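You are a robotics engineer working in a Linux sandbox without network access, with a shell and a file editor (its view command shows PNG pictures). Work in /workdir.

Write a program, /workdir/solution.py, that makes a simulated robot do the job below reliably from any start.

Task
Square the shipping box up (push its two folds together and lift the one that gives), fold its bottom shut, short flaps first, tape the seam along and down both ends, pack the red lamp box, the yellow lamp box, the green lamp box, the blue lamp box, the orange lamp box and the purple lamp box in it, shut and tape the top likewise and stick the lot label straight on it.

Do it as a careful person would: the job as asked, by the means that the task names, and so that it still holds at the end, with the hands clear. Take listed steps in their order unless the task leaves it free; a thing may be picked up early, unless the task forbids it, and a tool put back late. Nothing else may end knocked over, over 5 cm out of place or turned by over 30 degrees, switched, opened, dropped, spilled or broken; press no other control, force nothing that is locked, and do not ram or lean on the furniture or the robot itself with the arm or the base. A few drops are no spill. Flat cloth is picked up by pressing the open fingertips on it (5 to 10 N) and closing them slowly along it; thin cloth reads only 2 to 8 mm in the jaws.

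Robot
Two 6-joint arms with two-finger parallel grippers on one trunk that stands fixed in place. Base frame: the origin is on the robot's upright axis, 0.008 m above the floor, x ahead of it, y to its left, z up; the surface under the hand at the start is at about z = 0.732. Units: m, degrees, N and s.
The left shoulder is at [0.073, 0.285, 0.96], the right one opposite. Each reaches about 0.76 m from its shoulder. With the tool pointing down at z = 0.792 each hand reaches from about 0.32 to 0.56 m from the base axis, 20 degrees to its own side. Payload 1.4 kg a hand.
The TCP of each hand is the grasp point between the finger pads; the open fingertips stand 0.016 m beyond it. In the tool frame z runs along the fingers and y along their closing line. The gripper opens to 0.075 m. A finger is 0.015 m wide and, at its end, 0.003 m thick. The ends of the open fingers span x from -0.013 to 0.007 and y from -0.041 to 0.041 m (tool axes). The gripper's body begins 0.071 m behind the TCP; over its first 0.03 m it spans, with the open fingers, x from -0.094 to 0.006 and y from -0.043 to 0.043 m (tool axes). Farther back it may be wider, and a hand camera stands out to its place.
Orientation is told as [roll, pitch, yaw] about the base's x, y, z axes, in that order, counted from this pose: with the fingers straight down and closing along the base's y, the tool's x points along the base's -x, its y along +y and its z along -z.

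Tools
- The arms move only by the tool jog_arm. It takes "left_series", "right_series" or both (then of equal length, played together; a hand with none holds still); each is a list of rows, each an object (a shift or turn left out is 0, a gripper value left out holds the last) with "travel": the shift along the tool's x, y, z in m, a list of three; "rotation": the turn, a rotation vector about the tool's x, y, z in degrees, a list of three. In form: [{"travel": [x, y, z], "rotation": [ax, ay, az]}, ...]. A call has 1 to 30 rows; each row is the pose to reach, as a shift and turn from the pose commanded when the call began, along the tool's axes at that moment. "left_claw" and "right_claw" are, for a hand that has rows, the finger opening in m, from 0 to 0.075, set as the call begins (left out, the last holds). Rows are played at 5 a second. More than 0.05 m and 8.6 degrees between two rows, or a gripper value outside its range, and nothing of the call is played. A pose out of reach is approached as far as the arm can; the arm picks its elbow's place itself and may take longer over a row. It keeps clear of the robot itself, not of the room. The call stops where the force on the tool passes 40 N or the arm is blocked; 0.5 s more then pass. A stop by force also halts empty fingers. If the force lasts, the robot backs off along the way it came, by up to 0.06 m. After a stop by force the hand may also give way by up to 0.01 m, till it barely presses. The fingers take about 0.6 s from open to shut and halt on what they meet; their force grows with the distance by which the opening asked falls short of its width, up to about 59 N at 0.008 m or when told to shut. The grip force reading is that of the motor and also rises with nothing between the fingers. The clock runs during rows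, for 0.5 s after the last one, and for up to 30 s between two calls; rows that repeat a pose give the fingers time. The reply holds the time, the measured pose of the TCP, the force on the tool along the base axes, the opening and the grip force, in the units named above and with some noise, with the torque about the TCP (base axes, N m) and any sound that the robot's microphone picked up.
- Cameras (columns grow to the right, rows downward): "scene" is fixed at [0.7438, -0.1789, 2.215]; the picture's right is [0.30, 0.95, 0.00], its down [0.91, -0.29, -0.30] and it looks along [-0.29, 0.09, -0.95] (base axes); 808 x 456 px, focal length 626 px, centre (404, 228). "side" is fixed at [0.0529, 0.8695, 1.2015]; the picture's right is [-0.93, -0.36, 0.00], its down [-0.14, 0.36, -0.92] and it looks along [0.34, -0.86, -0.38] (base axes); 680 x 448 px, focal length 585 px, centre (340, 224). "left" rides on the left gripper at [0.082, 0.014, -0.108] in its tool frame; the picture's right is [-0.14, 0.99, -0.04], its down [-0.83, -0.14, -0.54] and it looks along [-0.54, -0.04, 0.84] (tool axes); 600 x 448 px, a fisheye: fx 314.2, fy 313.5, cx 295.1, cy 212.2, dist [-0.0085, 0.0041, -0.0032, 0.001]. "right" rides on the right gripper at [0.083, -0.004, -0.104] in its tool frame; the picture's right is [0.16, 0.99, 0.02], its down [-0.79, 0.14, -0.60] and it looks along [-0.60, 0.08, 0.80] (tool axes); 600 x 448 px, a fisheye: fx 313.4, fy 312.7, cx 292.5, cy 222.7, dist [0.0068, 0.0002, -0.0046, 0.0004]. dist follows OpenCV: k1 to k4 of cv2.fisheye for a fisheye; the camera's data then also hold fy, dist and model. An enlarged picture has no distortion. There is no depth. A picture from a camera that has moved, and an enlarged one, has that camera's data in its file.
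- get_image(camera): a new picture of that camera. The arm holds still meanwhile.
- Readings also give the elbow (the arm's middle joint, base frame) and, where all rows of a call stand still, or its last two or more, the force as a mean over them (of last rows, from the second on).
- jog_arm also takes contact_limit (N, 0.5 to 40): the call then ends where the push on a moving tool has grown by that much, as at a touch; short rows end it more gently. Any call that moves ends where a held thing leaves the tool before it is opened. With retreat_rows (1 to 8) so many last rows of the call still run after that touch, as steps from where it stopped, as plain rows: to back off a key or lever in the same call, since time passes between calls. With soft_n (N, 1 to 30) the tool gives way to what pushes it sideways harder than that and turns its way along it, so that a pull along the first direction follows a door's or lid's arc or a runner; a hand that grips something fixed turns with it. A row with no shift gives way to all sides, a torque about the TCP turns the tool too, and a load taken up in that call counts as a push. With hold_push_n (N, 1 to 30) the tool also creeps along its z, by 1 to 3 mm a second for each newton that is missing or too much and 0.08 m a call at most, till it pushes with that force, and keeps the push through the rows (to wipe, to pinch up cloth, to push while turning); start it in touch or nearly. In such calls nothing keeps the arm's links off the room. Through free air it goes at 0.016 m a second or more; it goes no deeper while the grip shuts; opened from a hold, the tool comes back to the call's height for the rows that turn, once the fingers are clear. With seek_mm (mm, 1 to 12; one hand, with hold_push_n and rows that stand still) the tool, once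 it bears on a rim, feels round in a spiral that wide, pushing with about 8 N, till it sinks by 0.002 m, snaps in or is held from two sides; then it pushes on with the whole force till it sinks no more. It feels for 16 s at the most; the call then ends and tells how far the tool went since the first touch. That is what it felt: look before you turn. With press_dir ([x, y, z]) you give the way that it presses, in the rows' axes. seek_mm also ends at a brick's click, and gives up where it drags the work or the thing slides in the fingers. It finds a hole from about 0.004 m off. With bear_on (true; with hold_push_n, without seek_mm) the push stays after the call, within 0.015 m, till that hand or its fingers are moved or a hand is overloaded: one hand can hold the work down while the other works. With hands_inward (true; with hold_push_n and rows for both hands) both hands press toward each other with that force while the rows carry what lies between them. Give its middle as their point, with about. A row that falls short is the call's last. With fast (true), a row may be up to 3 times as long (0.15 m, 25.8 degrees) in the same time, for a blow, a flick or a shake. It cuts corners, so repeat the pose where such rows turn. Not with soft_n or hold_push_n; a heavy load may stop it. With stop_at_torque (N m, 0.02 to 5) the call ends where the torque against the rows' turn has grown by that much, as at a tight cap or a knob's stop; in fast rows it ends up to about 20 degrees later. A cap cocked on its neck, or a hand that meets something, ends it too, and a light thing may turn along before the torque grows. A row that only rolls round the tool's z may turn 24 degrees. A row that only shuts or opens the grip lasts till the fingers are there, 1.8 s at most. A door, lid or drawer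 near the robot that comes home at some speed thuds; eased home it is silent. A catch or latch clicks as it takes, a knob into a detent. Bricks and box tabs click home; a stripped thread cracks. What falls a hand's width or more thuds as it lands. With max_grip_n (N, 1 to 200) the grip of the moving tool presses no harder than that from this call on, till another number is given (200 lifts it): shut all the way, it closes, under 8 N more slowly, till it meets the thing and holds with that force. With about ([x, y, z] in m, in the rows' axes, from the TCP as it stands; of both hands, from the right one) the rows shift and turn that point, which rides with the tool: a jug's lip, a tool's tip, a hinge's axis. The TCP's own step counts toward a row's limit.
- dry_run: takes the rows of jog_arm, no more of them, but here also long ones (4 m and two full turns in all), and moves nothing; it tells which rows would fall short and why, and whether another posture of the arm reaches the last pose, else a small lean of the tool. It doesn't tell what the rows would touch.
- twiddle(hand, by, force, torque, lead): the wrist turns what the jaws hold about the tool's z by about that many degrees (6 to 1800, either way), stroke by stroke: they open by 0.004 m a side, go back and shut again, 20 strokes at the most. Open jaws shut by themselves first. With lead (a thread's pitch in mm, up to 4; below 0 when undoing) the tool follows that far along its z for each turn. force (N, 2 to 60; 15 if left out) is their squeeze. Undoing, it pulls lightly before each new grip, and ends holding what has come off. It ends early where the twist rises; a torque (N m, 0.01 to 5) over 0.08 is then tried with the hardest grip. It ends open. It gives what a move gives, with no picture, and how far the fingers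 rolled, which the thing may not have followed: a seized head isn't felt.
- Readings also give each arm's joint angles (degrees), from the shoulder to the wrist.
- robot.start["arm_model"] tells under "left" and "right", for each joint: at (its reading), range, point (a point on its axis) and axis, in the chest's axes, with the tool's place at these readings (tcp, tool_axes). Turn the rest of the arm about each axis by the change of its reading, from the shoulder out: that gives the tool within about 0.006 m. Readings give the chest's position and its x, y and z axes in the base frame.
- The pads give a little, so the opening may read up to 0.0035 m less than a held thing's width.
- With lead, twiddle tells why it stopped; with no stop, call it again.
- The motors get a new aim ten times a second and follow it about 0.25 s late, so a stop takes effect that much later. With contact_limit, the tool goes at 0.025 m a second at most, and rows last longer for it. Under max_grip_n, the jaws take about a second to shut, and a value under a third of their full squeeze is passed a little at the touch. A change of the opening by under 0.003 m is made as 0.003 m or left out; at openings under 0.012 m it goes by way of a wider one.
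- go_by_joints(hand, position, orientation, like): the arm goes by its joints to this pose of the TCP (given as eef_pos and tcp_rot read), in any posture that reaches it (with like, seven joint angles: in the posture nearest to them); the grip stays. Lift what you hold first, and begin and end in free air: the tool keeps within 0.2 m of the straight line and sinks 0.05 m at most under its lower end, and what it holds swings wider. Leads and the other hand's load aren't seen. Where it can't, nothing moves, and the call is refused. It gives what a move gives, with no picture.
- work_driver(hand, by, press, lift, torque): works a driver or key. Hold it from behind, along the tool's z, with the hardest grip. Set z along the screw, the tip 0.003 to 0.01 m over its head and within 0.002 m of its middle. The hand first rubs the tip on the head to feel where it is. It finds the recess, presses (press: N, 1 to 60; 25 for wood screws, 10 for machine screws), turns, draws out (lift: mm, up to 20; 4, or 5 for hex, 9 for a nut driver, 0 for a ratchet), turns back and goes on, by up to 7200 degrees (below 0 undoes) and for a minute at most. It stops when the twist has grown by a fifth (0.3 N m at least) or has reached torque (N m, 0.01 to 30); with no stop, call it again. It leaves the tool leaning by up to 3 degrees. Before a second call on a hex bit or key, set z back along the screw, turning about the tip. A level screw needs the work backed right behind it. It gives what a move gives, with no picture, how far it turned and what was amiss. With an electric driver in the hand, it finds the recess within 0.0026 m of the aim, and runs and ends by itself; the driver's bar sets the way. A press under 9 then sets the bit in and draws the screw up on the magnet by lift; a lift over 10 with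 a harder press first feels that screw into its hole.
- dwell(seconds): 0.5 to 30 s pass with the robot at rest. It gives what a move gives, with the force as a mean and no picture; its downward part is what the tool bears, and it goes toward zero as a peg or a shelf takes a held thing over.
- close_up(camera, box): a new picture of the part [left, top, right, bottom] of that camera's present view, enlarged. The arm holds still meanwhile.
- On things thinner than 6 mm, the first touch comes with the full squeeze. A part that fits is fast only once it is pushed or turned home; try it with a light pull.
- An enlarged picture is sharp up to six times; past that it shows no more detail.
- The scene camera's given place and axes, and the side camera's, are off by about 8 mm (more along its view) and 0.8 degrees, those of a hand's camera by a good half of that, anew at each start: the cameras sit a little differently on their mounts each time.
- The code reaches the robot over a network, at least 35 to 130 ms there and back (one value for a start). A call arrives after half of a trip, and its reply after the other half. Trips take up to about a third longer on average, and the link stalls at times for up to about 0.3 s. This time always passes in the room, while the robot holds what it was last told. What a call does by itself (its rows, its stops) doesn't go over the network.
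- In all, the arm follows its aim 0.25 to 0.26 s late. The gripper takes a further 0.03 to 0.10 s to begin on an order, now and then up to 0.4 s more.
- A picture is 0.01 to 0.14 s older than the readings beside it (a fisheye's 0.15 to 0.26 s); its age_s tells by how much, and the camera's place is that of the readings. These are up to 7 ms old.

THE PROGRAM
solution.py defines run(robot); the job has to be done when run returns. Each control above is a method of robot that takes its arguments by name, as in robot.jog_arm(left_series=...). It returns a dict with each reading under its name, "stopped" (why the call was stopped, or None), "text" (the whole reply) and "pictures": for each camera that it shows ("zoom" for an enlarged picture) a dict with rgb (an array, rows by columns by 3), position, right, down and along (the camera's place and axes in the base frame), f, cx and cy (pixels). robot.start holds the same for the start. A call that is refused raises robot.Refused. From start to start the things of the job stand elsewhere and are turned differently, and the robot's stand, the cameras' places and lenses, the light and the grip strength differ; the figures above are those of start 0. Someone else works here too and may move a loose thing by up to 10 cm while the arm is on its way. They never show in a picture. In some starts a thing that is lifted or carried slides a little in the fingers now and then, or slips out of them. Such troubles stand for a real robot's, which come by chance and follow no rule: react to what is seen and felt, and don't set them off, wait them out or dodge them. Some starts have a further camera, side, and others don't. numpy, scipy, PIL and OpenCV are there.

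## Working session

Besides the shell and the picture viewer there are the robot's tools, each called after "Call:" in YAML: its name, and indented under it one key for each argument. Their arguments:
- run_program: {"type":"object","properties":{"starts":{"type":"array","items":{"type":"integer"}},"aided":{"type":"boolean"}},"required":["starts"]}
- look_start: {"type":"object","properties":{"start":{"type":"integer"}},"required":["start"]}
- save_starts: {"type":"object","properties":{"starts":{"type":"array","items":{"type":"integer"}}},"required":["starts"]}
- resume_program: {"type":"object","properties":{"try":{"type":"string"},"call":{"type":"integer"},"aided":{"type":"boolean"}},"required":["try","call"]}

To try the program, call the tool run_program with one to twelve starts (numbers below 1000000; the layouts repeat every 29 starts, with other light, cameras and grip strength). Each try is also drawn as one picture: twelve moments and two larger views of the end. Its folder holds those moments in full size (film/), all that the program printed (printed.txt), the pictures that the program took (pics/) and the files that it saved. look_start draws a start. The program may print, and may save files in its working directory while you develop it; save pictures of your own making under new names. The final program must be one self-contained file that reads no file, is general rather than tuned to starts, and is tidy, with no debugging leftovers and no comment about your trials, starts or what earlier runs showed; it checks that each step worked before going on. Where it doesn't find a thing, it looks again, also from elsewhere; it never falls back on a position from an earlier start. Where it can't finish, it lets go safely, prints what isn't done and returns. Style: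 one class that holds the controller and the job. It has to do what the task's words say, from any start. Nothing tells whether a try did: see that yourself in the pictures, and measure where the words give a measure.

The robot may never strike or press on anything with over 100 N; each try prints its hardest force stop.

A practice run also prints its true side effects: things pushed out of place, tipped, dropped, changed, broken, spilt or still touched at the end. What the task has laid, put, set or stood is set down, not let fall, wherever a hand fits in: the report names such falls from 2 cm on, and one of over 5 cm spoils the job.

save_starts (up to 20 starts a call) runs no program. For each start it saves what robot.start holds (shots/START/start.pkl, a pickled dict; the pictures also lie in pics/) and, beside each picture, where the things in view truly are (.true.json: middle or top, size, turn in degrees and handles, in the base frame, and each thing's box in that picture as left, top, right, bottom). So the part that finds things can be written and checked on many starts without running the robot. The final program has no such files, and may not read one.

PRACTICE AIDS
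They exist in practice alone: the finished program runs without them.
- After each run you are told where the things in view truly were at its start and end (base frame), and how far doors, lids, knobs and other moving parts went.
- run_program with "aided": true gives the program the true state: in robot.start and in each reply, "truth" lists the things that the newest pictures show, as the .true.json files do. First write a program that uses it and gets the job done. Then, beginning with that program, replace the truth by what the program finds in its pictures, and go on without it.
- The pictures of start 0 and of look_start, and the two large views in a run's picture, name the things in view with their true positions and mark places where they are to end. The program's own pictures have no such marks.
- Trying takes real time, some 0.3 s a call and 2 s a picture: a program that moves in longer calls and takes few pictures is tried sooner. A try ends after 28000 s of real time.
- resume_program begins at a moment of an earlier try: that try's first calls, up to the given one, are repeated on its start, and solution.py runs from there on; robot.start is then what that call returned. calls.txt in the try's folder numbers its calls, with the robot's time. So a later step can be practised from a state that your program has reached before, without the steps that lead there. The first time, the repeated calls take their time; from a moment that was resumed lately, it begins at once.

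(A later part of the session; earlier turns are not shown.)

View /workdir/view/a.png

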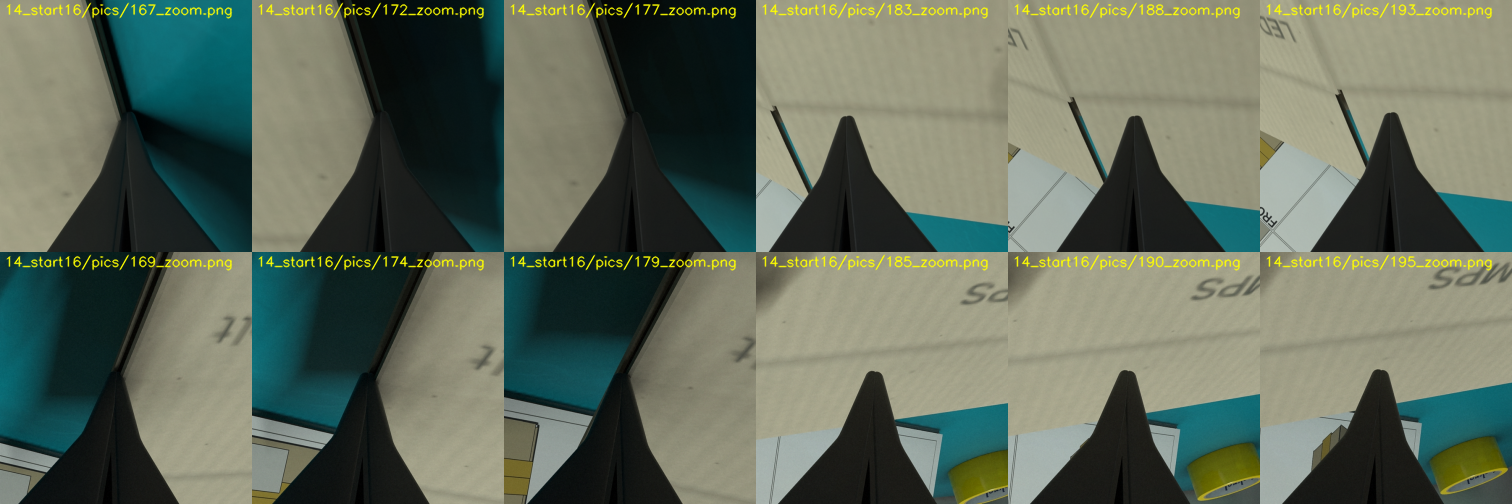

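```bash
cd /workdir && wc -l src/*.py && cat src/00_head.py src/20_motion.py
```

```text
   181 src/00_head.py
   193 src/10_kin.py
   194 src/20_motion.py
   225 src/30_vision.py
    67 src/35_shapes.py
    86 src/38_calib.py
   179 src/40_survey.py
   139 src/50_gun.py
   179 src/55_square.py
   116 src/60_flaps.py
   179 src/65_tape.py
    48 src/70_turn.py
    74 src/75_pack.py
    83 src/80_label.py
    40 src/90_job.py
     3 src/99_end.py
  1986 total
"""Erects, packs, tapes and labels a shipping box with two soft arms.

Units are m, degrees and N. A hand's pose is that of the point between its fingertips.
The box's axes are u (along the seam, to the robot's right), a (across it, away from
the robot) and up.
"""
import itertools
from collections import namedtuple
from contextlib import suppress
from functools import partial
from types import SimpleNamespace

import cv2
import numpy as np
from scipy.optimize import differential_evolution, least_squares
from scipy.spatial.distance import cdist
from scipy.spatial.transform import Rotation

Aim = namedtuple("Aim", "p R force moment")
Block = namedtuple("Block", "centre R half")
Flap = namedtuple("Flap", "crease outward along slope skew")

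X, Y, Z = np.eye(3)
ZERO = np.zeros(3)
HANDS = ("left", "right")
OTHER = {"left": "right", "right": "left"}
SIDE = {"left": 1, "right": -1}

# The robot.
JOINTS = [0, 1, 3, 4, 5, 6]
STIFFNESS = np.array([80, 80, 80, 10, 10, 10])  # N m per radian
SAG = np.array([[0, 0.26, 0, 0, 0, 0], [0, 0.15, 0.15, 0, 0, 0], [0, 0.04, 0.04, 0.4, 0, 0]])  # under each level link
DOWN = np.diag([-1.0, 1.0, -1.0])
TIP = 0.016
OPEN = 0.075
FINGER_TAPER = 13
BENT_ELBOW = 24
MAP_CORNER, MAP_CELL = np.array([0, -1]), 0.005

# The things.
LENGTH, WIDTH, HEIGHT, FLAP, BOARD = 0.22, 0.15, 0.111, 0.075, 0.004
ON_FLAPS, ON_BOTTOM = 0.1875, 0.115  # the height of its rim
FOLDS = np.array([[-LENGTH / 2 - 0.001, 0], [LENGTH / 2 + WIDTH + 0.002, 0]])
LAMP_SIDE, LAMP_HEIGHT, LAMP_WEIGHT = 0.046, 0.085, 0.4
HUES = {"red": 0, "yellow": 51, "green": 133, "blue": 220, "orange": 27, "purple": 267}
SLOTS = [(along, across) for across in (0.046, -0.018) for along in (-0.068, 0.068, 0)]
LABEL, FEEDER = np.array([0.06, 0.09, 0]), np.array([0.12, 0.118, 0.075])
PAPER = np.array([1.08, 1.14, 1.3])  # its colour against that of the card
GUN_HALF, GUN_WEIGHT, GUN_CENTRE = 0.029, 4.7, np.array([0.05, 0.01, 0])
HANDLE = Block(np.array([-0.064, 0, 0]), np.eye(3), np.array([0.064, 0.011, 0.016]))
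HUB, ROLLER = np.array([0.059, 0.029, 0]), np.array([0.166, -0.037, 0])


def vec(*values):
    return np.array(values, float)


def unit(v):
    return v / np.linalg.norm(v, axis=-1, keepdims=True)


def mix(angle, first, second):
    """The direction that lies angle degrees from first toward second."""
    return np.cos(np.radians(angle)) * first + np.sin(np.radians(angle)) * second


def spin(rotation_vector):
    return Rotation.from_rotvec(np.array(rotation_vector, float), degrees=True).as_matrix()


def unspin(R):
    return Rotation.from_matrix(R).as_rotvec(degrees=True)


def frame(z, y):
    """Axes with this z and a y as near to the given one as can be."""
    z = unit(z)
    y = unit(y - z * (y @ z))
    return np.stack([np.cross(y, z), y, z], 1)


def wrap(angle, period=360):
    return (angle + period / 2) % period - period / 2


def heading(v):
    return np.degrees(np.arctan2(v[1], v[0]))


def angle_about(first, second, axis):
    return np.degrees(np.arctan2(np.cross(first, second) @ axis, first @ second))


def aim(p, R, force=ZERO, at=None):
    """A pose of a hand, with the force that it exerts at its tip or at another point."""
    return Aim(p, R, force, ZERO if at is None else np.cross(at - p, force))


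def shifted(goal, by):
    """An aim that lies by this much from another, without its force."""
    return aim(goal.p + by, goal.R)


def alike(first, second):
    return np.linalg.norm(first.p - second.p) < 0.015 and np.linalg.norm(unspin(first.R @ second.R.T)) < 12


def title(name):
    return name + " lamp box" * (name in HUES)


def corners(block):
    signs = np.array(list(itertools.product((-1, 1), repeat=3)))
    return block.centre + signs * block.half @ block.R.T


def rod(start, end, radius):
    """Balls (x, y, z, radius) that fill a rod."""
    count = int(np.ceil(np.linalg.norm(np.subtract(end, start)) / max(0.012, radius))) + 1
    return np.c_[np.linspace(start, end, count), np.full(count, radius)]


def wire(blocks):
    """Small balls along the edges of blocks."""
    balls = []
    for block in blocks:
        ticks = [np.linspace(-1, 1, int(half / 0.012) + 2) if half > 0.003 else [0] for half in block.half]
        points = np.array([point for point in itertools.product(*ticks)
                           if sum(abs(t) == 1 or len(line) == 1 for t, line in zip(point, ticks)) > 1])
        balls.append(np.c_[block.centre + points * block.half @ block.R.T, np.full(len(points), 0.002)])
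    return np.vstack(balls)


def block_gap(balls, block):
    """The least distance from a block of each set of balls."""
    over = np.abs(block.R.T @ balls.reshape(-1, 4).T[:3] - (block.centre @ block.R)[:, None]) - block.half[:, None]
    distances = np.linalg.norm(np.maximum(over, 0), axis=0) + np.minimum(over.max(0), 0)
    return (distances.reshape(balls.shape[:-1]) - balls[..., 3]).min(-1)


def ball_gap(balls, others):
    """The least distance from the other balls of each set of balls."""
    distances = cdist(others[:, :3], balls.reshape(-1, 4)[:, :3])
    distances -= others[:, 3:]
    return (distances.min(0).reshape(balls.shape[:-1]) - balls[..., 3]).min(-1)


class BoxPacker:
    """The controller and the job."""

    def __init__(self, robot):
        self.robot = robot
        self.reply = robot.start
        self.random = np.random.default_rng(0)
        self.arms = {hand: self.read_arm(hand) for hand in HANDS}
        for hand, arm in self.arms.items():
            model = robot.start["arm_model"][hand]
            axes = np.array(model["tool_axes"]).T
            tip = np.add(model["tcp"], robot.start["chest position"]) + TIP * axes[:, 2]
            arm.zero = arm.sign * (self.joints_for(hand, tip, axes)[0] - np.array(model["at"])[JOINTS])
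            self.take_measured_as_commanded(hand)
        self.lenses = dict(robot.start["pictures"])
        self.camera_errors = {camera: np.zeros(6) for camera in self.lenses}
        self.mounts = {camera: self.mount_of(camera, picture) for camera, picture in self.lenses.items()}
        self.card = {}
        self.heard = []
        self.table = 0.74
        self.clutter = []
        self.inland = None
        self.places = {}
        self.home = None
        self.fold_heights = itertools.cycle((0.01, 0.0115, 0.0085, 0.0105, 0.013))
        self.rim = ON_FLAPS
        self.flaps = 0, 0, 0, 0
        self.obstacles = {
            "robot": [Block(vec(0.02, 0, 0.84), np.eye(3), vec(0.135, 0.455, 0.035)),
                      Block(vec(-0.05, 0, 1.3), np.eye(3), vec(0.05, 0.05, 0.45))],
            "room": [Block(vec(0.8, 0, 0.42), np.eye(3), vec(0.6, 1, 0.42)),
                     Block(vec(1.1, 0, 0.5), np.eye(3), vec(0.5, 1, 0.5)),
                     Block(vec(0, -1.12, 1), np.eye(3), vec(2, 0.5, 1))]}

    # ------------------------------------------------------------------ moving

    def call(self, tool, **arguments):
        reply = getattr(self.robot, tool)(**arguments)
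        if "left_eef_pos" in reply:
            self.reply = reply
        self.heard += str(reply.get("heard", "")).replace(",", " ").split()
        return reply

    @staticmethod
    def expect(condition, trouble):
        if not condition:
            raise RuntimeError(trouble)

    @staticmethod
    def insist(attempt, trouble, times=3):
        """Repeats an attempt till it gives a result."""
        for _ in range(times):
            result = attempt()
            if result:
                return result
            P("   AGAIN:", trouble)
        raise RuntimeError(trouble)

    def take_measured_as_commanded(self, hand):
        arm = self.arms[hand]
        arm.commanded, arm.goal, arm.in_step = self.joints(hand), self.pose(hand), False

    def play(self, rows, claws=None, **options):
        """Plays joint commands, as many for one hand as for the other."""
        rows = {hand: np.vstack([self.arms[hand].commanded, q]) for hand, q in rows.items()}
        pieces = 1
        for hand, q in rows.items():
            p, R = self.chain(hand, np.linspace(q[:-1], q[1:], 11))[2:]
            shifts = np.linalg.norm(np.diff(p, axis=0), axis=2)
            turns = np.degrees(np.linalg.norm(np.diff(R, axis=0), axis=(2, 3))) / np.sqrt(2)
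            pieces = np.maximum(pieces, np.ceil(10 * np.maximum(shifts / 0.045, turns / 8).max(0)))
            self.arms[hand].claw = (claws or {}).get(hand, self.arms[hand].claw)
        rows = {hand: np.vstack([np.linspace(a, b, int(n) + 1)[1:] for a, b, n in zip(q, q[1:], pieces)])
                for hand, q in rows.items()}
        done = 0
        while done < pieces.sum():
            arguments = {hand + "_claw": float(claw) for hand, claw in (claws or {}).items()}
            for hand, q in rows.items():
                arm = self.arms[hand]
                origin, axes = self.chain(hand, arm.commanded)[2:]
                p, R = self.chain(hand, q[done:done + 30])[2:]
                travels = (p - TIP * R[:, :, 2] - origin) @ axes + TIP * Z
                arguments[hand + "_series"] = [{"travel": travel.tolist(), "rotation": turn.tolist()}
                                               for travel, turn in zip(travels, unspin(axes.T @ R))]
                arm.commanded = q[done:done + 30][-1]
            resting = {hand: self.joints(hand) for hand in HANDS if hand not in rows}
            reply = self.call("jog_arm", **arguments, **options)
            stopped = reply["stopped"] or ("out of reach" if "out of reach" in reply["text"] else None)
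            if stopped:
                self.recover(resting if reply["stopped"] else {}, rows)
            self.check_loads()
            if stopped:
                self.expect("held thing" in stopped, "a move was cut short: " + stopped)
                done += int(stopped.split()[3]) - 1 if stopped.split()[3].isdigit() else 29
                return self.play({hand: q[min(done, len(q) - 1):] for hand, q in rows.items()}, claws, **options)
            done += 30

    def recover(self, resting, moving):
        """A stop makes both arms stay where they are. A hand that was resting on something then presses on it again."""
        self.call("dwell", seconds=0.8)
        for hand in moving:
            self.take_measured_as_commanded(hand)
        for hand, q in resting.items():
            arm = self.arms[hand]
            pressing, arm.commanded, arm.in_step = arm.commanded, q, False
            self.play({hand: [pressing]})

    def check_loads(self):
        for hand, arm in self.arms.items():
            if arm.load and arm.load.weight and self.opening(hand) < 0.014:
                self.places[arm.load.name][:2], arm.load = self.pose(hand).p[:2], None
                raise InterruptedError(f"a thing has slipped out of the {hand} hand")

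    def between(self, ways, step, turn, starts=None):
        """Aims at most a step and a turn apart, on straight lines through each hand's aims."""
        last = dict(starts or {hand: self.arms[hand].goal for hand in ways})
        rows = {hand: [] for hand in ways}
        for goals in zip(*ways.values()):
            turns = [unspin(goal.R @ last[hand].R.T) for hand, goal in zip(ways, goals)]
            count = max(max(np.linalg.norm(goal.p - last[hand].p) / step, np.linalg.norm(by) / turn)
                        for hand, goal, by in zip(ways, goals, turns))
            for hand, goal, by in zip(ways, goals, turns):
                start, last[hand] = last[hand], goal
                for share in np.linspace(0, 1, max(1, int(np.ceil(count - 1e-6))) + 1)[1:]:
                    blend = Aim(*(a + share * (b - a) for a, b in zip(start, goal)))
                    rows[hand].append(blend._replace(R=spin(share * by) @ start.R))
        return rows

    def move(self, ways, step=0.015, turn=6, claws=None):
        """Moves one hand or both on straight lines through lists of aims."""
        rows = self.between(ways, step, turn)
        self.play({hand: [self.command(hand, row) for row in rows[hand]] for hand in ways}, claws)
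        for hand, way in ways.items():
            self.arms[hand].goal = way[-1]

    def move_both(self, steps, step=0.01, turn=4):
        self.move({hand: [aims[hand] for aims in steps] for hand in HANDS}, step, turn)

    def grip(self, hand, claw, force=200):
        goal = self.arms[hand].goal
        self.play({hand: [self.command(hand, goal)] * 3}, {hand: claw}, max_grip_n=force)
        self.arms[hand].goal = goal

    def route(self, hand, start, end, margin=0.02):
        """Postures that lead clear of everything from start to end."""
        arm = self.arms[hand]
        ends = np.array([start, end])
        tips, slack = self.pose_at(hand, ends).p, self.clearance(hand, ends) - 0.002

        def free(a, b):
            q = np.linspace(a, b, int(np.abs(b - a).max() / 3) + 3)
            away = np.linalg.norm(self.pose_at(hand, q).p[:, None] - tips, axis=2)
            return (self.clearance(hand, q) >= np.minimum(margin, (slack + 0.15 * away).min(1))).all()

        if free(start, end):
            return [end]
        for lift in (0.05, 0.1, 0.16):
            raised = [self.command(hand, shifted(self.pose_at(hand, q), (tips[:, 2].max() + lift - tip[2]) * Z))
                      for q, tip in zip(ends, tips)]
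            if free(start, raised[0]) and free(*raised) and free(raised[1], end):
                return [*raised, end]
        for spread in (15, 30, 45):
            vias = start + self.random.random((300, 1)) * (end - start) + self.random.normal(0, spread, (300, 6))
            vias = np.clip(vias, arm.low + 3, arm.high - 3)
            vias = vias[(self.clearance(hand, vias) > margin) & self.faces_outward(hand, vias)]
            from_start, to_end = [], []
            for via in sorted(vias, key=lambda q: np.linalg.norm((ends - q) * (1, 1, 1, 1, 1, 0.3), axis=1).sum())[:40]:
                leaves, arrives = free(start, via), free(via, end)
                if leaves and arrives:
                    return [via, end]
                from_start += [via] * int(leaves)
                to_end += [via] * int(arrives)
            for first, second in itertools.product(from_start[:5], to_end[:5]):
                if free(first, second):
                    return [first, second, end]
        if margin > 0.005:
            return self.route(hand, start, end, margin / 2)
        raise RuntimeError(f"the {hand} arm finds no clear way")

    def faces_outward(self, hand, q):
        """Whether the wrist lies well ahead of the arm's upright axis, where its posture is plain."""
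        wrist = self.chain(hand, q)[0][..., 4, :] - self.arms[hand].base
        return (wrist * mix(q[..., :1], X, Y)).sum(-1) > 0.09

    def travel(self, hand, goal, claw=None):
        """Takes a hand through free air to an aim."""
        arm = self.arms[hand]
        if not arm.in_step:
            self.fall_in_step(hand)
        arm.claw = arm.claw if claw is None else claw
        end = self.command(hand, goal)
        sag = self.give(hand, end, goal)
        way = self.route(hand, self.joints(hand), end - sag)
        way = [np.clip(q + self.give(hand, q, goal), arm.low, arm.high) for q in way[:-1]] + [end]
        self.play({hand: way}, None if claw is None else {hand: claw})
        arm.goal = goal
        if not arm.in_step:
            self.fall_in_step(hand)

    def fall_in_step(self, hand):
        """Rows count from the pose last commanded: after a stop, this makes that pose known again."""
        arm = self.arms[hand]
        q = np.clip(arm.commanded, arm.low, arm.high)
        p, R = self.chain(hand, q)[2:]
        try:
            reply = self.call("go_by_joints", hand=hand, position=(p - TIP * R[:, 2]).tolist(),
                              orientation=Rotation.from_matrix(R @ DOWN).as_euler("xyz", degrees=True).tolist(),
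                              like=np.insert(q, 2, 0).tolist())
        except self.robot.Refused:
            return
        arm.commanded, arm.in_step = q, not reply["stopped"]

    def stand_back(self, hand, points=None):
        """Folds an arm away to where it hides the least of the table, or of these points, from the scene camera."""
        if points is None:
            points = self.patch(vec(0.5, 0, self.table), 0.22, 0.55, 0.055).reshape(-1, 3)
        eye = self.camera_pose("scene")[0]
        rays = unit(np.asarray(points) - eye)
        q = np.array([(SIDE[hand] * swing, lift, bend, nod, 90, 0) for swing in range(-30, 121, 15)
                      for lift, bend, nod in ((-25, 110, 75), (-40, 112, 72), (-55, 108, 78))], float)
        q = q[self.clearance(hand, q) > 0.025]
        balls = self.balls(hand, q)
        misses = np.linalg.norm(np.cross(balls[:, :, None, :3] - eye, rays), axis=-1) - balls[:, :, 3:]
        hidden = (misses.min(1) < 0.02).mean(1)
        far = np.abs(q - self.joints(hand)).max(1)
        near = self.pose_at(hand, q).p[:, 1] * SIDE[hand] < 0.25
        self.travel(hand, self.pose_at(hand, q[np.argmin(hidden + 0.05 * near + far / 5000)]))
```

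```bash
cd /workdir && cat src/50_gun.py src/65_tape.py
```

```text
    # ------------------------------------------------------------------ taking things up and setting them down

    def choose(self, score, bounds, rounds=15, crowd=8):
        """The numbers within these bounds that score best."""
        return differential_evolution(lambda numbers: -score(numbers), bounds, strategy="randtobest1bin", maxiter=rounds, tol=1e-3,
                                      popsize=crowd, seed=self.random, polish=False).x

    def take(self, name, hand, best_hold, claw, force, width):
        """Takes a thing up, after a last look from close by. A hold is the hand's pose in the thing's frame."""
        for _ in range(3):
            place = self.approach(name, lambda place: {hand: self.grasp(name, place, best_hold(), 0.08)}, claw, True)
            hold = best_hold()
            self.move({hand: [self.grasp(name, place, hold, up) for up in (0.05, 0)]})
            self.grip(hand, 0, force)
            if abs(self.opening(hand) - width) < 0.007:
                self.bear(name, hand, hold)
                self.move({hand: [self.grasp(name, place, hold, 0.04)]})
                return hold
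            self.grip(hand, claw)
            self.move({hand: [self.grasp(name, place, hold, 0.08)]})
        raise RuntimeError(f"the {hand} hand gets no hold of the {title(name)}")

    def grasp(self, name, place, hold, up=0):
        """The aim of a hand that has this hold on a thing at a place on the table, or above it."""
        p, R = {"gun": self.lying_gun, "label": self.label_block}.get(name, self.lamp_block)(place)[:2]
        return aim(p + R @ hold.p + up * Z, R @ hold.R)

    def bear(self, name, hand, hold):
        """From now on the thing moves with the hand, and so do its centre of weight and its working point."""
        weight, points = (GUN_WEIGHT, vec(GUN_CENTRE, ROLLER)) if name == "gun" else (LAMP_WEIGHT, vec(ZERO, ZERO))
        p, R = self.grasp(name, self.places[name], hold)[:2]
        balls = wire(self.obstacles.pop(name))
        balls[:, :3] = (balls[:, :3] - p) @ R
        centre, point = (points - hold.p) @ hold.R
        self.arms[hand].load = SimpleNamespace(name=name, weight=weight, centre=centre, point=point, balls=balls, hold=hold)

    @staticmethod
    def slid(faces, slide):
        """Points of the held gun after a shift and a turn about the finger pads."""
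        return [(face + TIP * Z) @ spin(slide[3:]).T - TIP * Z + slide[:3] for face in faces]

    def seat(self, view, spreads):
        """How far the left hand's camera sees the gun slid in the fingers."""
        load, (p, R, _, _) = self.arms["left"].load, self.pose_at("left", view.q)
        likeness = cv2.morphologyEx(self.only_hue(view, "blue"), cv2.MORPH_CLOSE, np.ones((9, 9)))
        slide, met = self.fit([view], [likeness], lambda slide: [p + face @ R.T for face in self.slid(load.faces, slide)],
                              load.slide, spreads, (48, 24, 12, 5))
        P("   seat", slide, round(met, 2)) if spreads[0] < .01 else 0
        return slide if met > 0.4 else load.slide

    def present_hold(self):
        """The hold on the gun, which may have slid in the fingers."""
        load = self.arms["left"].load
        load.slide = self.seat(self.look("left"), (0.003, 0.0005, 0.0003, 0.5, 5, 1.5)) * (1, 0, 1, 0, 1, 0)
        R = load.first_hold.R @ spin(-load.slide[3:])
        load.hold = aim(load.first_hold.p - R @ self.slid([ZERO], load.slide)[0], R)
        load.centre, load.point = (vec(GUN_CENTRE, ROLLER) - load.hold.p) @ R
        return load.hold

    def release(self, hand, claw):
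        """Lets go of a thing that has been lowered onto something. It tells how much too high the hand stands."""
        arm = self.arms[hand]
        miss = (self.pose(hand).p - arm.goal.p)[2]
        arm.load, arm.goal = None, shifted(arm.goal, max(0, miss - 0.003) * Z)
        self.move({hand: [arm.goal]})
        self.grip(hand, claw)
        return miss

    def set_down(self, hand, place, claw):
        """Lowers what a hand bears till it stands at a place on the table, and lets go."""
        load = self.arms[hand].load
        self.travel(hand, self.grasp(load.name, place, load.hold, 0.04))
        hold = self.present_hold() if load.name == "gun" else load.hold
        self.move({hand: [self.grasp(load.name, place, hold, up) for up in (0.012, 0.008, 0.004, -0.001)]}, 0.01)
        self.note(load.name, place)
        self.release(hand, claw)
        self.move({hand: [self.grasp(load.name, place, hold, 0.08)]})

    @staticmethod
    def gun_holds(for_taping):
        """Poses of the hand on the handle, in the gun's frame. For taping, its camera is on the roller's side."""
        axes = [spin(-lean * Y) @ frame(-Z, -Y if for_taping else Y) for lean in (27, 22, 32, 17, 38, 12, 44)]
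        return [aim(vec(-0.0265, 0, -0.004) + TIP * R[:, 2], R) for R in axes]

    def gun_ease(self, place, hold):
        return self.ease("left", [self.grasp("gun", place, hold, up) for up in (0, 0.08)], ("gun", "arm"), 0.05)

    def take_gun(self, hold):
        """Takes the gun up, and notes how the hand's camera sees it sit in the fingers."""
        self.take("gun", "left", lambda: hold, 0.05, 200, 0.021)
        load, view = self.arms["left"].load, self.look("left")
        load.faces, load.first_hold, load.slide = self.gun_faces(-hold.p @ hold.R, hold.R.T), hold, np.zeros(6)
        for _ in range(3):
            load.faces = self.slid(load.faces, self.seat(view, (0.01, 0.005, 0.01, 3, 5, 3)))

    def shift_gun(self, place):
        self.take_gun(max(self.gun_holds(False),
                          key=lambda hold: min(self.gun_ease(end, hold) for end in (self.places["gun"], place))))
        self.set_down("left", place, 0.05)

    def parking_place(self, needed=None):
        """A place beside the work where the gun can be taken with the hold needed, or for taping if that can be had."""
        def place_of(numbers):
            radius, azimuth, turn = numbers
            return vec(*(self.arms["left"].base + radius * mix(azimuth, X, Y))[:2], azimuth + turn)

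        def score(numbers):
            place = place_of(numbers)
            p, R = self.lying_gun(place)
            balls = wire(self.gun_blocks(p, R))
            footing = self.on_map(self.inland, p + vec(ZERO, HUB, ROLLER) @ R.T) - (0.01, 0.06, 0.02)
            free = min(1, footing.min() / 0.01, self.gap(balls, ("gun", "table")) / 0.01 - 1)
            aside = 4 * min(0.55, balls[:, 1].min() - lamps) - 0.3 * np.linalg.norm(place[:2] - self.places["gun"][:2])
            if free < 0:
                return free + aside - 9
            plain = max(min(self.gun_ease(place, hold), start) for hold, start in holds)
            taping = self.gun_ease(place, needed or self.gun_holds(True)[1])
            return free + aside + (min(plain, taping) if needed else plain + 0.2 * max(taping, -1))

        lamps = max(self.places[name][1] for name in HUES)
        holds = [(hold, self.gun_ease(self.places["gun"], hold)) for hold in self.gun_holds(False)]
        turns = [(-107, -62), (62, 107)] + [(-40, 40)] * (not needed)
        return place_of(max((self.choose(score, [(0.3, 0.6), azimuths, turn], 12, 8)
                             for azimuths in ((-15, 20), (20, 55)) for turn in turns), key=score))

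    def put_gun_back(self):
        """Lays the gun where it was found. If the box stands in the way, that is slid aside."""
        spot = self.gun_blocks(*self.lying_gun(self.home))
        if min(block_gap(wire(spot), block) for block in self.obstacles["box"]) < 0.04:
            self.obstacles["spot"] = spot
            aside = self.packing_place()
            del self.obstacles["spot"]
            self.slide_box(aside)
        self.shift_gun(self.home)
        self.stand_back("left")
        miss = self.locate("gun", "left") - self.home
        P("   gun home", miss)
        self.expect(np.linalg.norm(miss[:2]) < 0.03 and abs(wrap(miss[2])) < 15, "the tape gun doesn't lie in its place")

    # ------------------------------------------------------------------ taping

    def tape_strokes(self, hold):
        """The ways of the gun's roller: up the right wall, along the seam, down the left wall, and away to cut."""
        def roller(along, up, lean, force=ZERO, across=0):
            R, point = frame(-Y, mix(lean, X, Z)), vec(along, across, up)
            return aim(point + R @ (hold.p - ROLLER), R @ hold.R, force, point)

        def astride(out, up, force=ZERO):
            inward = mix(45, -Z, -X)
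            return aim(vec(LENGTH / 2 + BOARD + out, 0, up) + 0.015 * inward, frame(mix(28, inward, Y), X - Z) @ spin(180 * Z), force)

        def lifted(lean, *off):
            return shifted(self.bar(lean, 0, 0.01, 0.016, 16), vec(*off))

        held, steeper = self.bar(80, 19, swing=13), 6 * (self.rim == ON_BOTTOM)
        return SimpleNamespace(
            across=[roller(-0.2, 0.07, 35), roller(0.15, 0.07, 32), roller(0.15, 0, 22)],
            start=[roller(0.145, -0.025, 14), roller(0.138, -0.044, 14), roller(0.126, -0.044, 14)],
            up=[roller(0.126, up, 14, -7.5 * X) for up in (-0.044, -0.058, -0.008)],
            onto=[roller(0.127, 0.004, 15), roller(0.118, 0.027, 16), roller(0.092, 0.025, 11), roller(0.09, 0.013, 10)],
            press=[roller(0.09, 0.013, 10, -10 * Z)] * 2,
            along=[roller(along, 0.013, lean, -8 * Z) for along, lean in ((0.08, 18), (0.06, 22), (0.02, 28), (-0.09, 28))]
            + [roller(-0.09, 0.013, 42, -8 * Z)],
            over=[roller(-0.1, 0.013, 45, -7 * Z), roller(-0.106, 0.016, 48), roller(-0.131, 0.014, 50),
                  roller(-0.131, -0.028, 52)],
            down=[roller(-0.126, up, 52, 7.5 * X - pull * Z) for up, pull in ((-0.026, 0), (-0.014, 0), (-0.024, 1.5), (-0.06, 1.5))],
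            off=[roller(-0.126, -0.06, 52), roller(-0.145, -0.055, 45), roller(-0.16, -0.055, 25)],
            cut=[roller(along, -0.06, 40, across=0.03) for along in (-0.18, -0.2, -0.22, -0.24)],
            hold=[held], back_top=held._replace(force=held.force + 5 * X),
            give_way=[self.bar(82, 0, swing=16), lifted(84, 0, 0, 0), lifted(84 - steeper, -0.01, -0.115, 0),
                      lifted(84 - 2 * steeper, 0.017, -0.124, -0.04)],
            hold_end=[astride(0.025, 0.03), astride(-0.001, 0.004), astride(-0.001, 0, -X - 10 * Z)],
            back_end=astride(-0.001, 0, -7 * X - 12 * Z))

    def taping_ease(self, place, hold):
        """Like ease, for the left hand's reach to both ends and for the right arm's distance from it and from the trunk."""
        def commanded(hand, goal):
            arm, q = self.arms[hand], self.posture(hand, goal)[0]
            return self.balls(hand, q + self.give(hand, q, goal) - arm.offsets, 0.02, False) - (*arm.shift, 0)

        strokes = self.tape_strokes(hold)
        holding, aside, *aims = (self.on_box(goal, place) for goal in (
            strokes.hold[0], strokes.give_way[-1], strokes.start[1], *strokes.up[1:], strokes.press[0], strokes.down[-1]))
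        room = min(self.room("left", goal) for goal in aims[1:])
        if room < -6:
            return room
        holder = commanded("right", holding)
        gaps = [ball_gap(commanded("left", goal), holder) for goal in aims[:4]]
        gaps.append(block_gap(commanded("right", aside)[8:], self.obstacles["robot"][0]) + 0.008)
        return min(1, (room + 3) / 12, (min(gaps) - 0.018) / 0.018)

    def work_place(self):
        """Where the box can best be shut and taped."""
        def score(numbers):
            place = vec(*numbers, 90)
            lane = rod(*(self.on_box(aim(vec(along, 0, -0.06), DOWN), place).p for along in (-0.25, 0.16)), 0.03)
            free = min(1, self.gap(wire(self.standing_box(place)[::3]), apart) / 0.03, self.on_map(self.inland, place) / 0.02 - 4,
                       self.gap(lane, (*apart, "gun")) / 0.005)
            rooms = vec(*(self.room(hand, self.on_box(goal, place)) for hand, goal in hardest))
            taping = min(max(self.taping_ease(place + drift + spread, hold) for hold in self.gun_holds(True))
                         for spread in ((0.004, -0.005, 3, 0), (-0.004, 0.004, -3, 0)))
            return 2 * free + np.minimum(rooms / 10, 0.8).sum() + 2 * taping - np.abs(numbers - (0.435, 0.05, -72)) @ (2, 2, 0.005)

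        strokes, apart = self.flap_strokes(), ("carton", "box", "table")
        drift = (-0.005, -0.005, 1, 0) if self.rim == ON_FLAPS else (0.006, -0.022, 8, 0)  # as the flaps are folded
        hardest = [("right", goal) for goal in (strokes.short["right"][-1], *strokes.both[2::4], strokes.hold[-1])]
        hardest += [("left", goal) for goal in (*strokes.short["left"][2::6], strokes.front[3])]
        return vec(*self.choose(score, [(0.41, 0.5), (-0.05, 0.14), (-88, -60)], 10, 6), 90)

    def unroll(self, ways):
        """Like work. It tells how often tape was heard to come off the roll, and 0 if it was heard to part."""
        before = len(self.heard)
        self.work(ways, 0.006)
        return self.heard[before:].count("rip") * ("snap" not in self.heard[before:])

    def roller_miss(self):
        """How far the roller stands from its aim, along the box's axes."""
        arm, pose = self.arms["left"], self.pose("left")
        return (pose.p - arm.goal.p + (pose.R - arm.goal.R) @ arm.load.point) @ spin(self.places["box"][2] * Z)

    def aligned_strokes(self):
        """The strokes for the present hold, shifted across the seam by what the scene camera sees the roll stand off."""
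        def shape(shift):
            return [roll + shift @ spin(self.places["box"][2] * Z).T]

        hold, pose = self.present_hold(), self.pose("left")
        rim = HUB + 0.0545 * mix(np.arange(0, 360, 15)[:, None], X, Y)
        roll = pose.p + (np.vstack([rim - 0.024 * Z, rim + 0.024 * Z]) - hold.p) @ hold.R @ pose.R.T
        view = self.look("scene", self.patch(roll.mean(0), 0.12, 0.12, 0.12).reshape(-1, 3))
        view.watched = "left"
        shift, met = self.fit([view], [self.only_hue(view, "yellow")], shape, ZERO, (0.008, 0.008, 0.002), (24, 12, 5))
        P("   roll", (1000 * shift).round(1), round(met, 2))
        return self.tape_strokes(shifted(hold, 1.4 * shift[1] * (met > 0.3) * Z))

    def roll_on_wall(self, way, backing):
        """Presses the roller on while the right hand backs the box, and rolls it along the wall where that is felt to be.

        It tells whether the tape was heard to stick well down the wall.
        """
        def eased(goal, share):
            return {"left": [Aim(*goal[:2], share * goal.force, share * goal.moment)],
                    "right": [backing._replace(force=backing.force * (share, 1, 1))]}

        def height():
            pose = self.pose("left")
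            return (pose.p + pose.R @ self.arms["left"].load.point)[2] - self.table - self.rim

        for share in (0.3, 0.65, 1):
            self.work(eased(way[0], share))
        P("   press", (1000 * self.roller_miss()).round(), (1000 * (self.pose("right").p - self.arms["right"].goal.p) @ spin(self.places["box"][2] * Z)).round(), self.heard.count("rip"))
        place, stuck = self.places["box"], False
        felt = vec(*self.roller_miss()[0] * mix(place[2], X, Y), 0)
        self.note("box", place + felt)
        for goal in self.between({"left": way}, 0.0105, 6, {"left": way[0]})["left"]:
            before = height()
            if self.unroll(eased(goal, 1)) and (before + height()) / 2 < -0.028:
                stuck = True
        for share in (0.5, 0):
            self.work(eased(way[-1], share))
        self.note("box", place + felt / 2)
        return stuck

    def tape_right_end(self):
        """Starts the tape on the right wall and rolls it over the edge. It tells whether the tape stuck all the way."""
        strokes = self.aligned_strokes()
        self.work({"left": strokes.start})
        if self.roll_on_wall(strokes.up, strokes.back_top):
            if self.unroll({"left": strokes.onto + strokes.press}) and self.roller_miss()[2] > -0.012:
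                return strokes
            self.work({"left": strokes.onto[:1:-1]})
        self.work({"left": [shifted(strokes.across[1], 0.04 * Z), strokes.across[2]]}, 0.015)
        self.follow_box()
        return None

    def tape_left_end(self):
        """Rolls the tape from the seam's end down the left wall. It tells whether the tape stuck."""
        strokes = self.aligned_strokes()
        self.work({"left": strokes.over})
        if self.roll_on_wall(strokes.down, strokes.back_end):
            return True
        self.work({"left": [strokes.off[1], *strokes.over[:0:-1], shifted(strokes.along[-1], 0.01 * (X + Z)), strokes.along[-1]]})
        return False

    def tape(self):
        """Tapes the seam and both ends while the right hand holds the box."""
        def ease(hold):
            return 3 * self.taping_ease(self.places["box"], hold) + max(0, self.gun_ease(self.places["gun"], hold))

        self.stand_back("left")
        self.follow_box()
        hold = max(self.gun_holds(True), key=ease)
        P("   taping ease", self.taping_ease(self.places["box"], hold), hold.R[2, 2])
        if self.gun_ease(self.places["gun"], hold) < 0.5:
            self.shift_gun(self.parking_place(hold))
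        strokes = self.tape_strokes(hold)
        self.work({"right": strokes.hold})
        self.follow_box()
        self.take_gun(hold)
        self.travel("left", self.on_box(strokes.across[0]))
        self.work({"left": strokes.across}, 0.03)
        strokes = self.insist(self.tape_right_end, "the tape doesn't stick on the right end")
        self.work({"right": strokes.give_way}, 0.015)
        self.expect(self.unroll({"left": strokes.along}) > 3, "the tape doesn't stick on the seam")
        self.follow_box()
        self.travel("right", self.on_box(strokes.hold_end[0]), 0.035)
        self.work({"right": strokes.hold_end})
        self.insist(self.tape_left_end, "the tape doesn't stick on the left end")
        cuts = self.heard.count("snap")
        self.work({"left": strokes.off})
        for goal in strokes.cut:
            if self.heard.count("snap") == cuts:
                self.work({"left": [goal]})
        self.expect(self.heard.count("snap") > cuts, "the tape isn't cut")
        self.work({"right": strokes.hold_end[::-1]})
        self.stand_back("right")
        self.set_down("left", self.places["gun"], 0.05)
        self.peek_ends()
```

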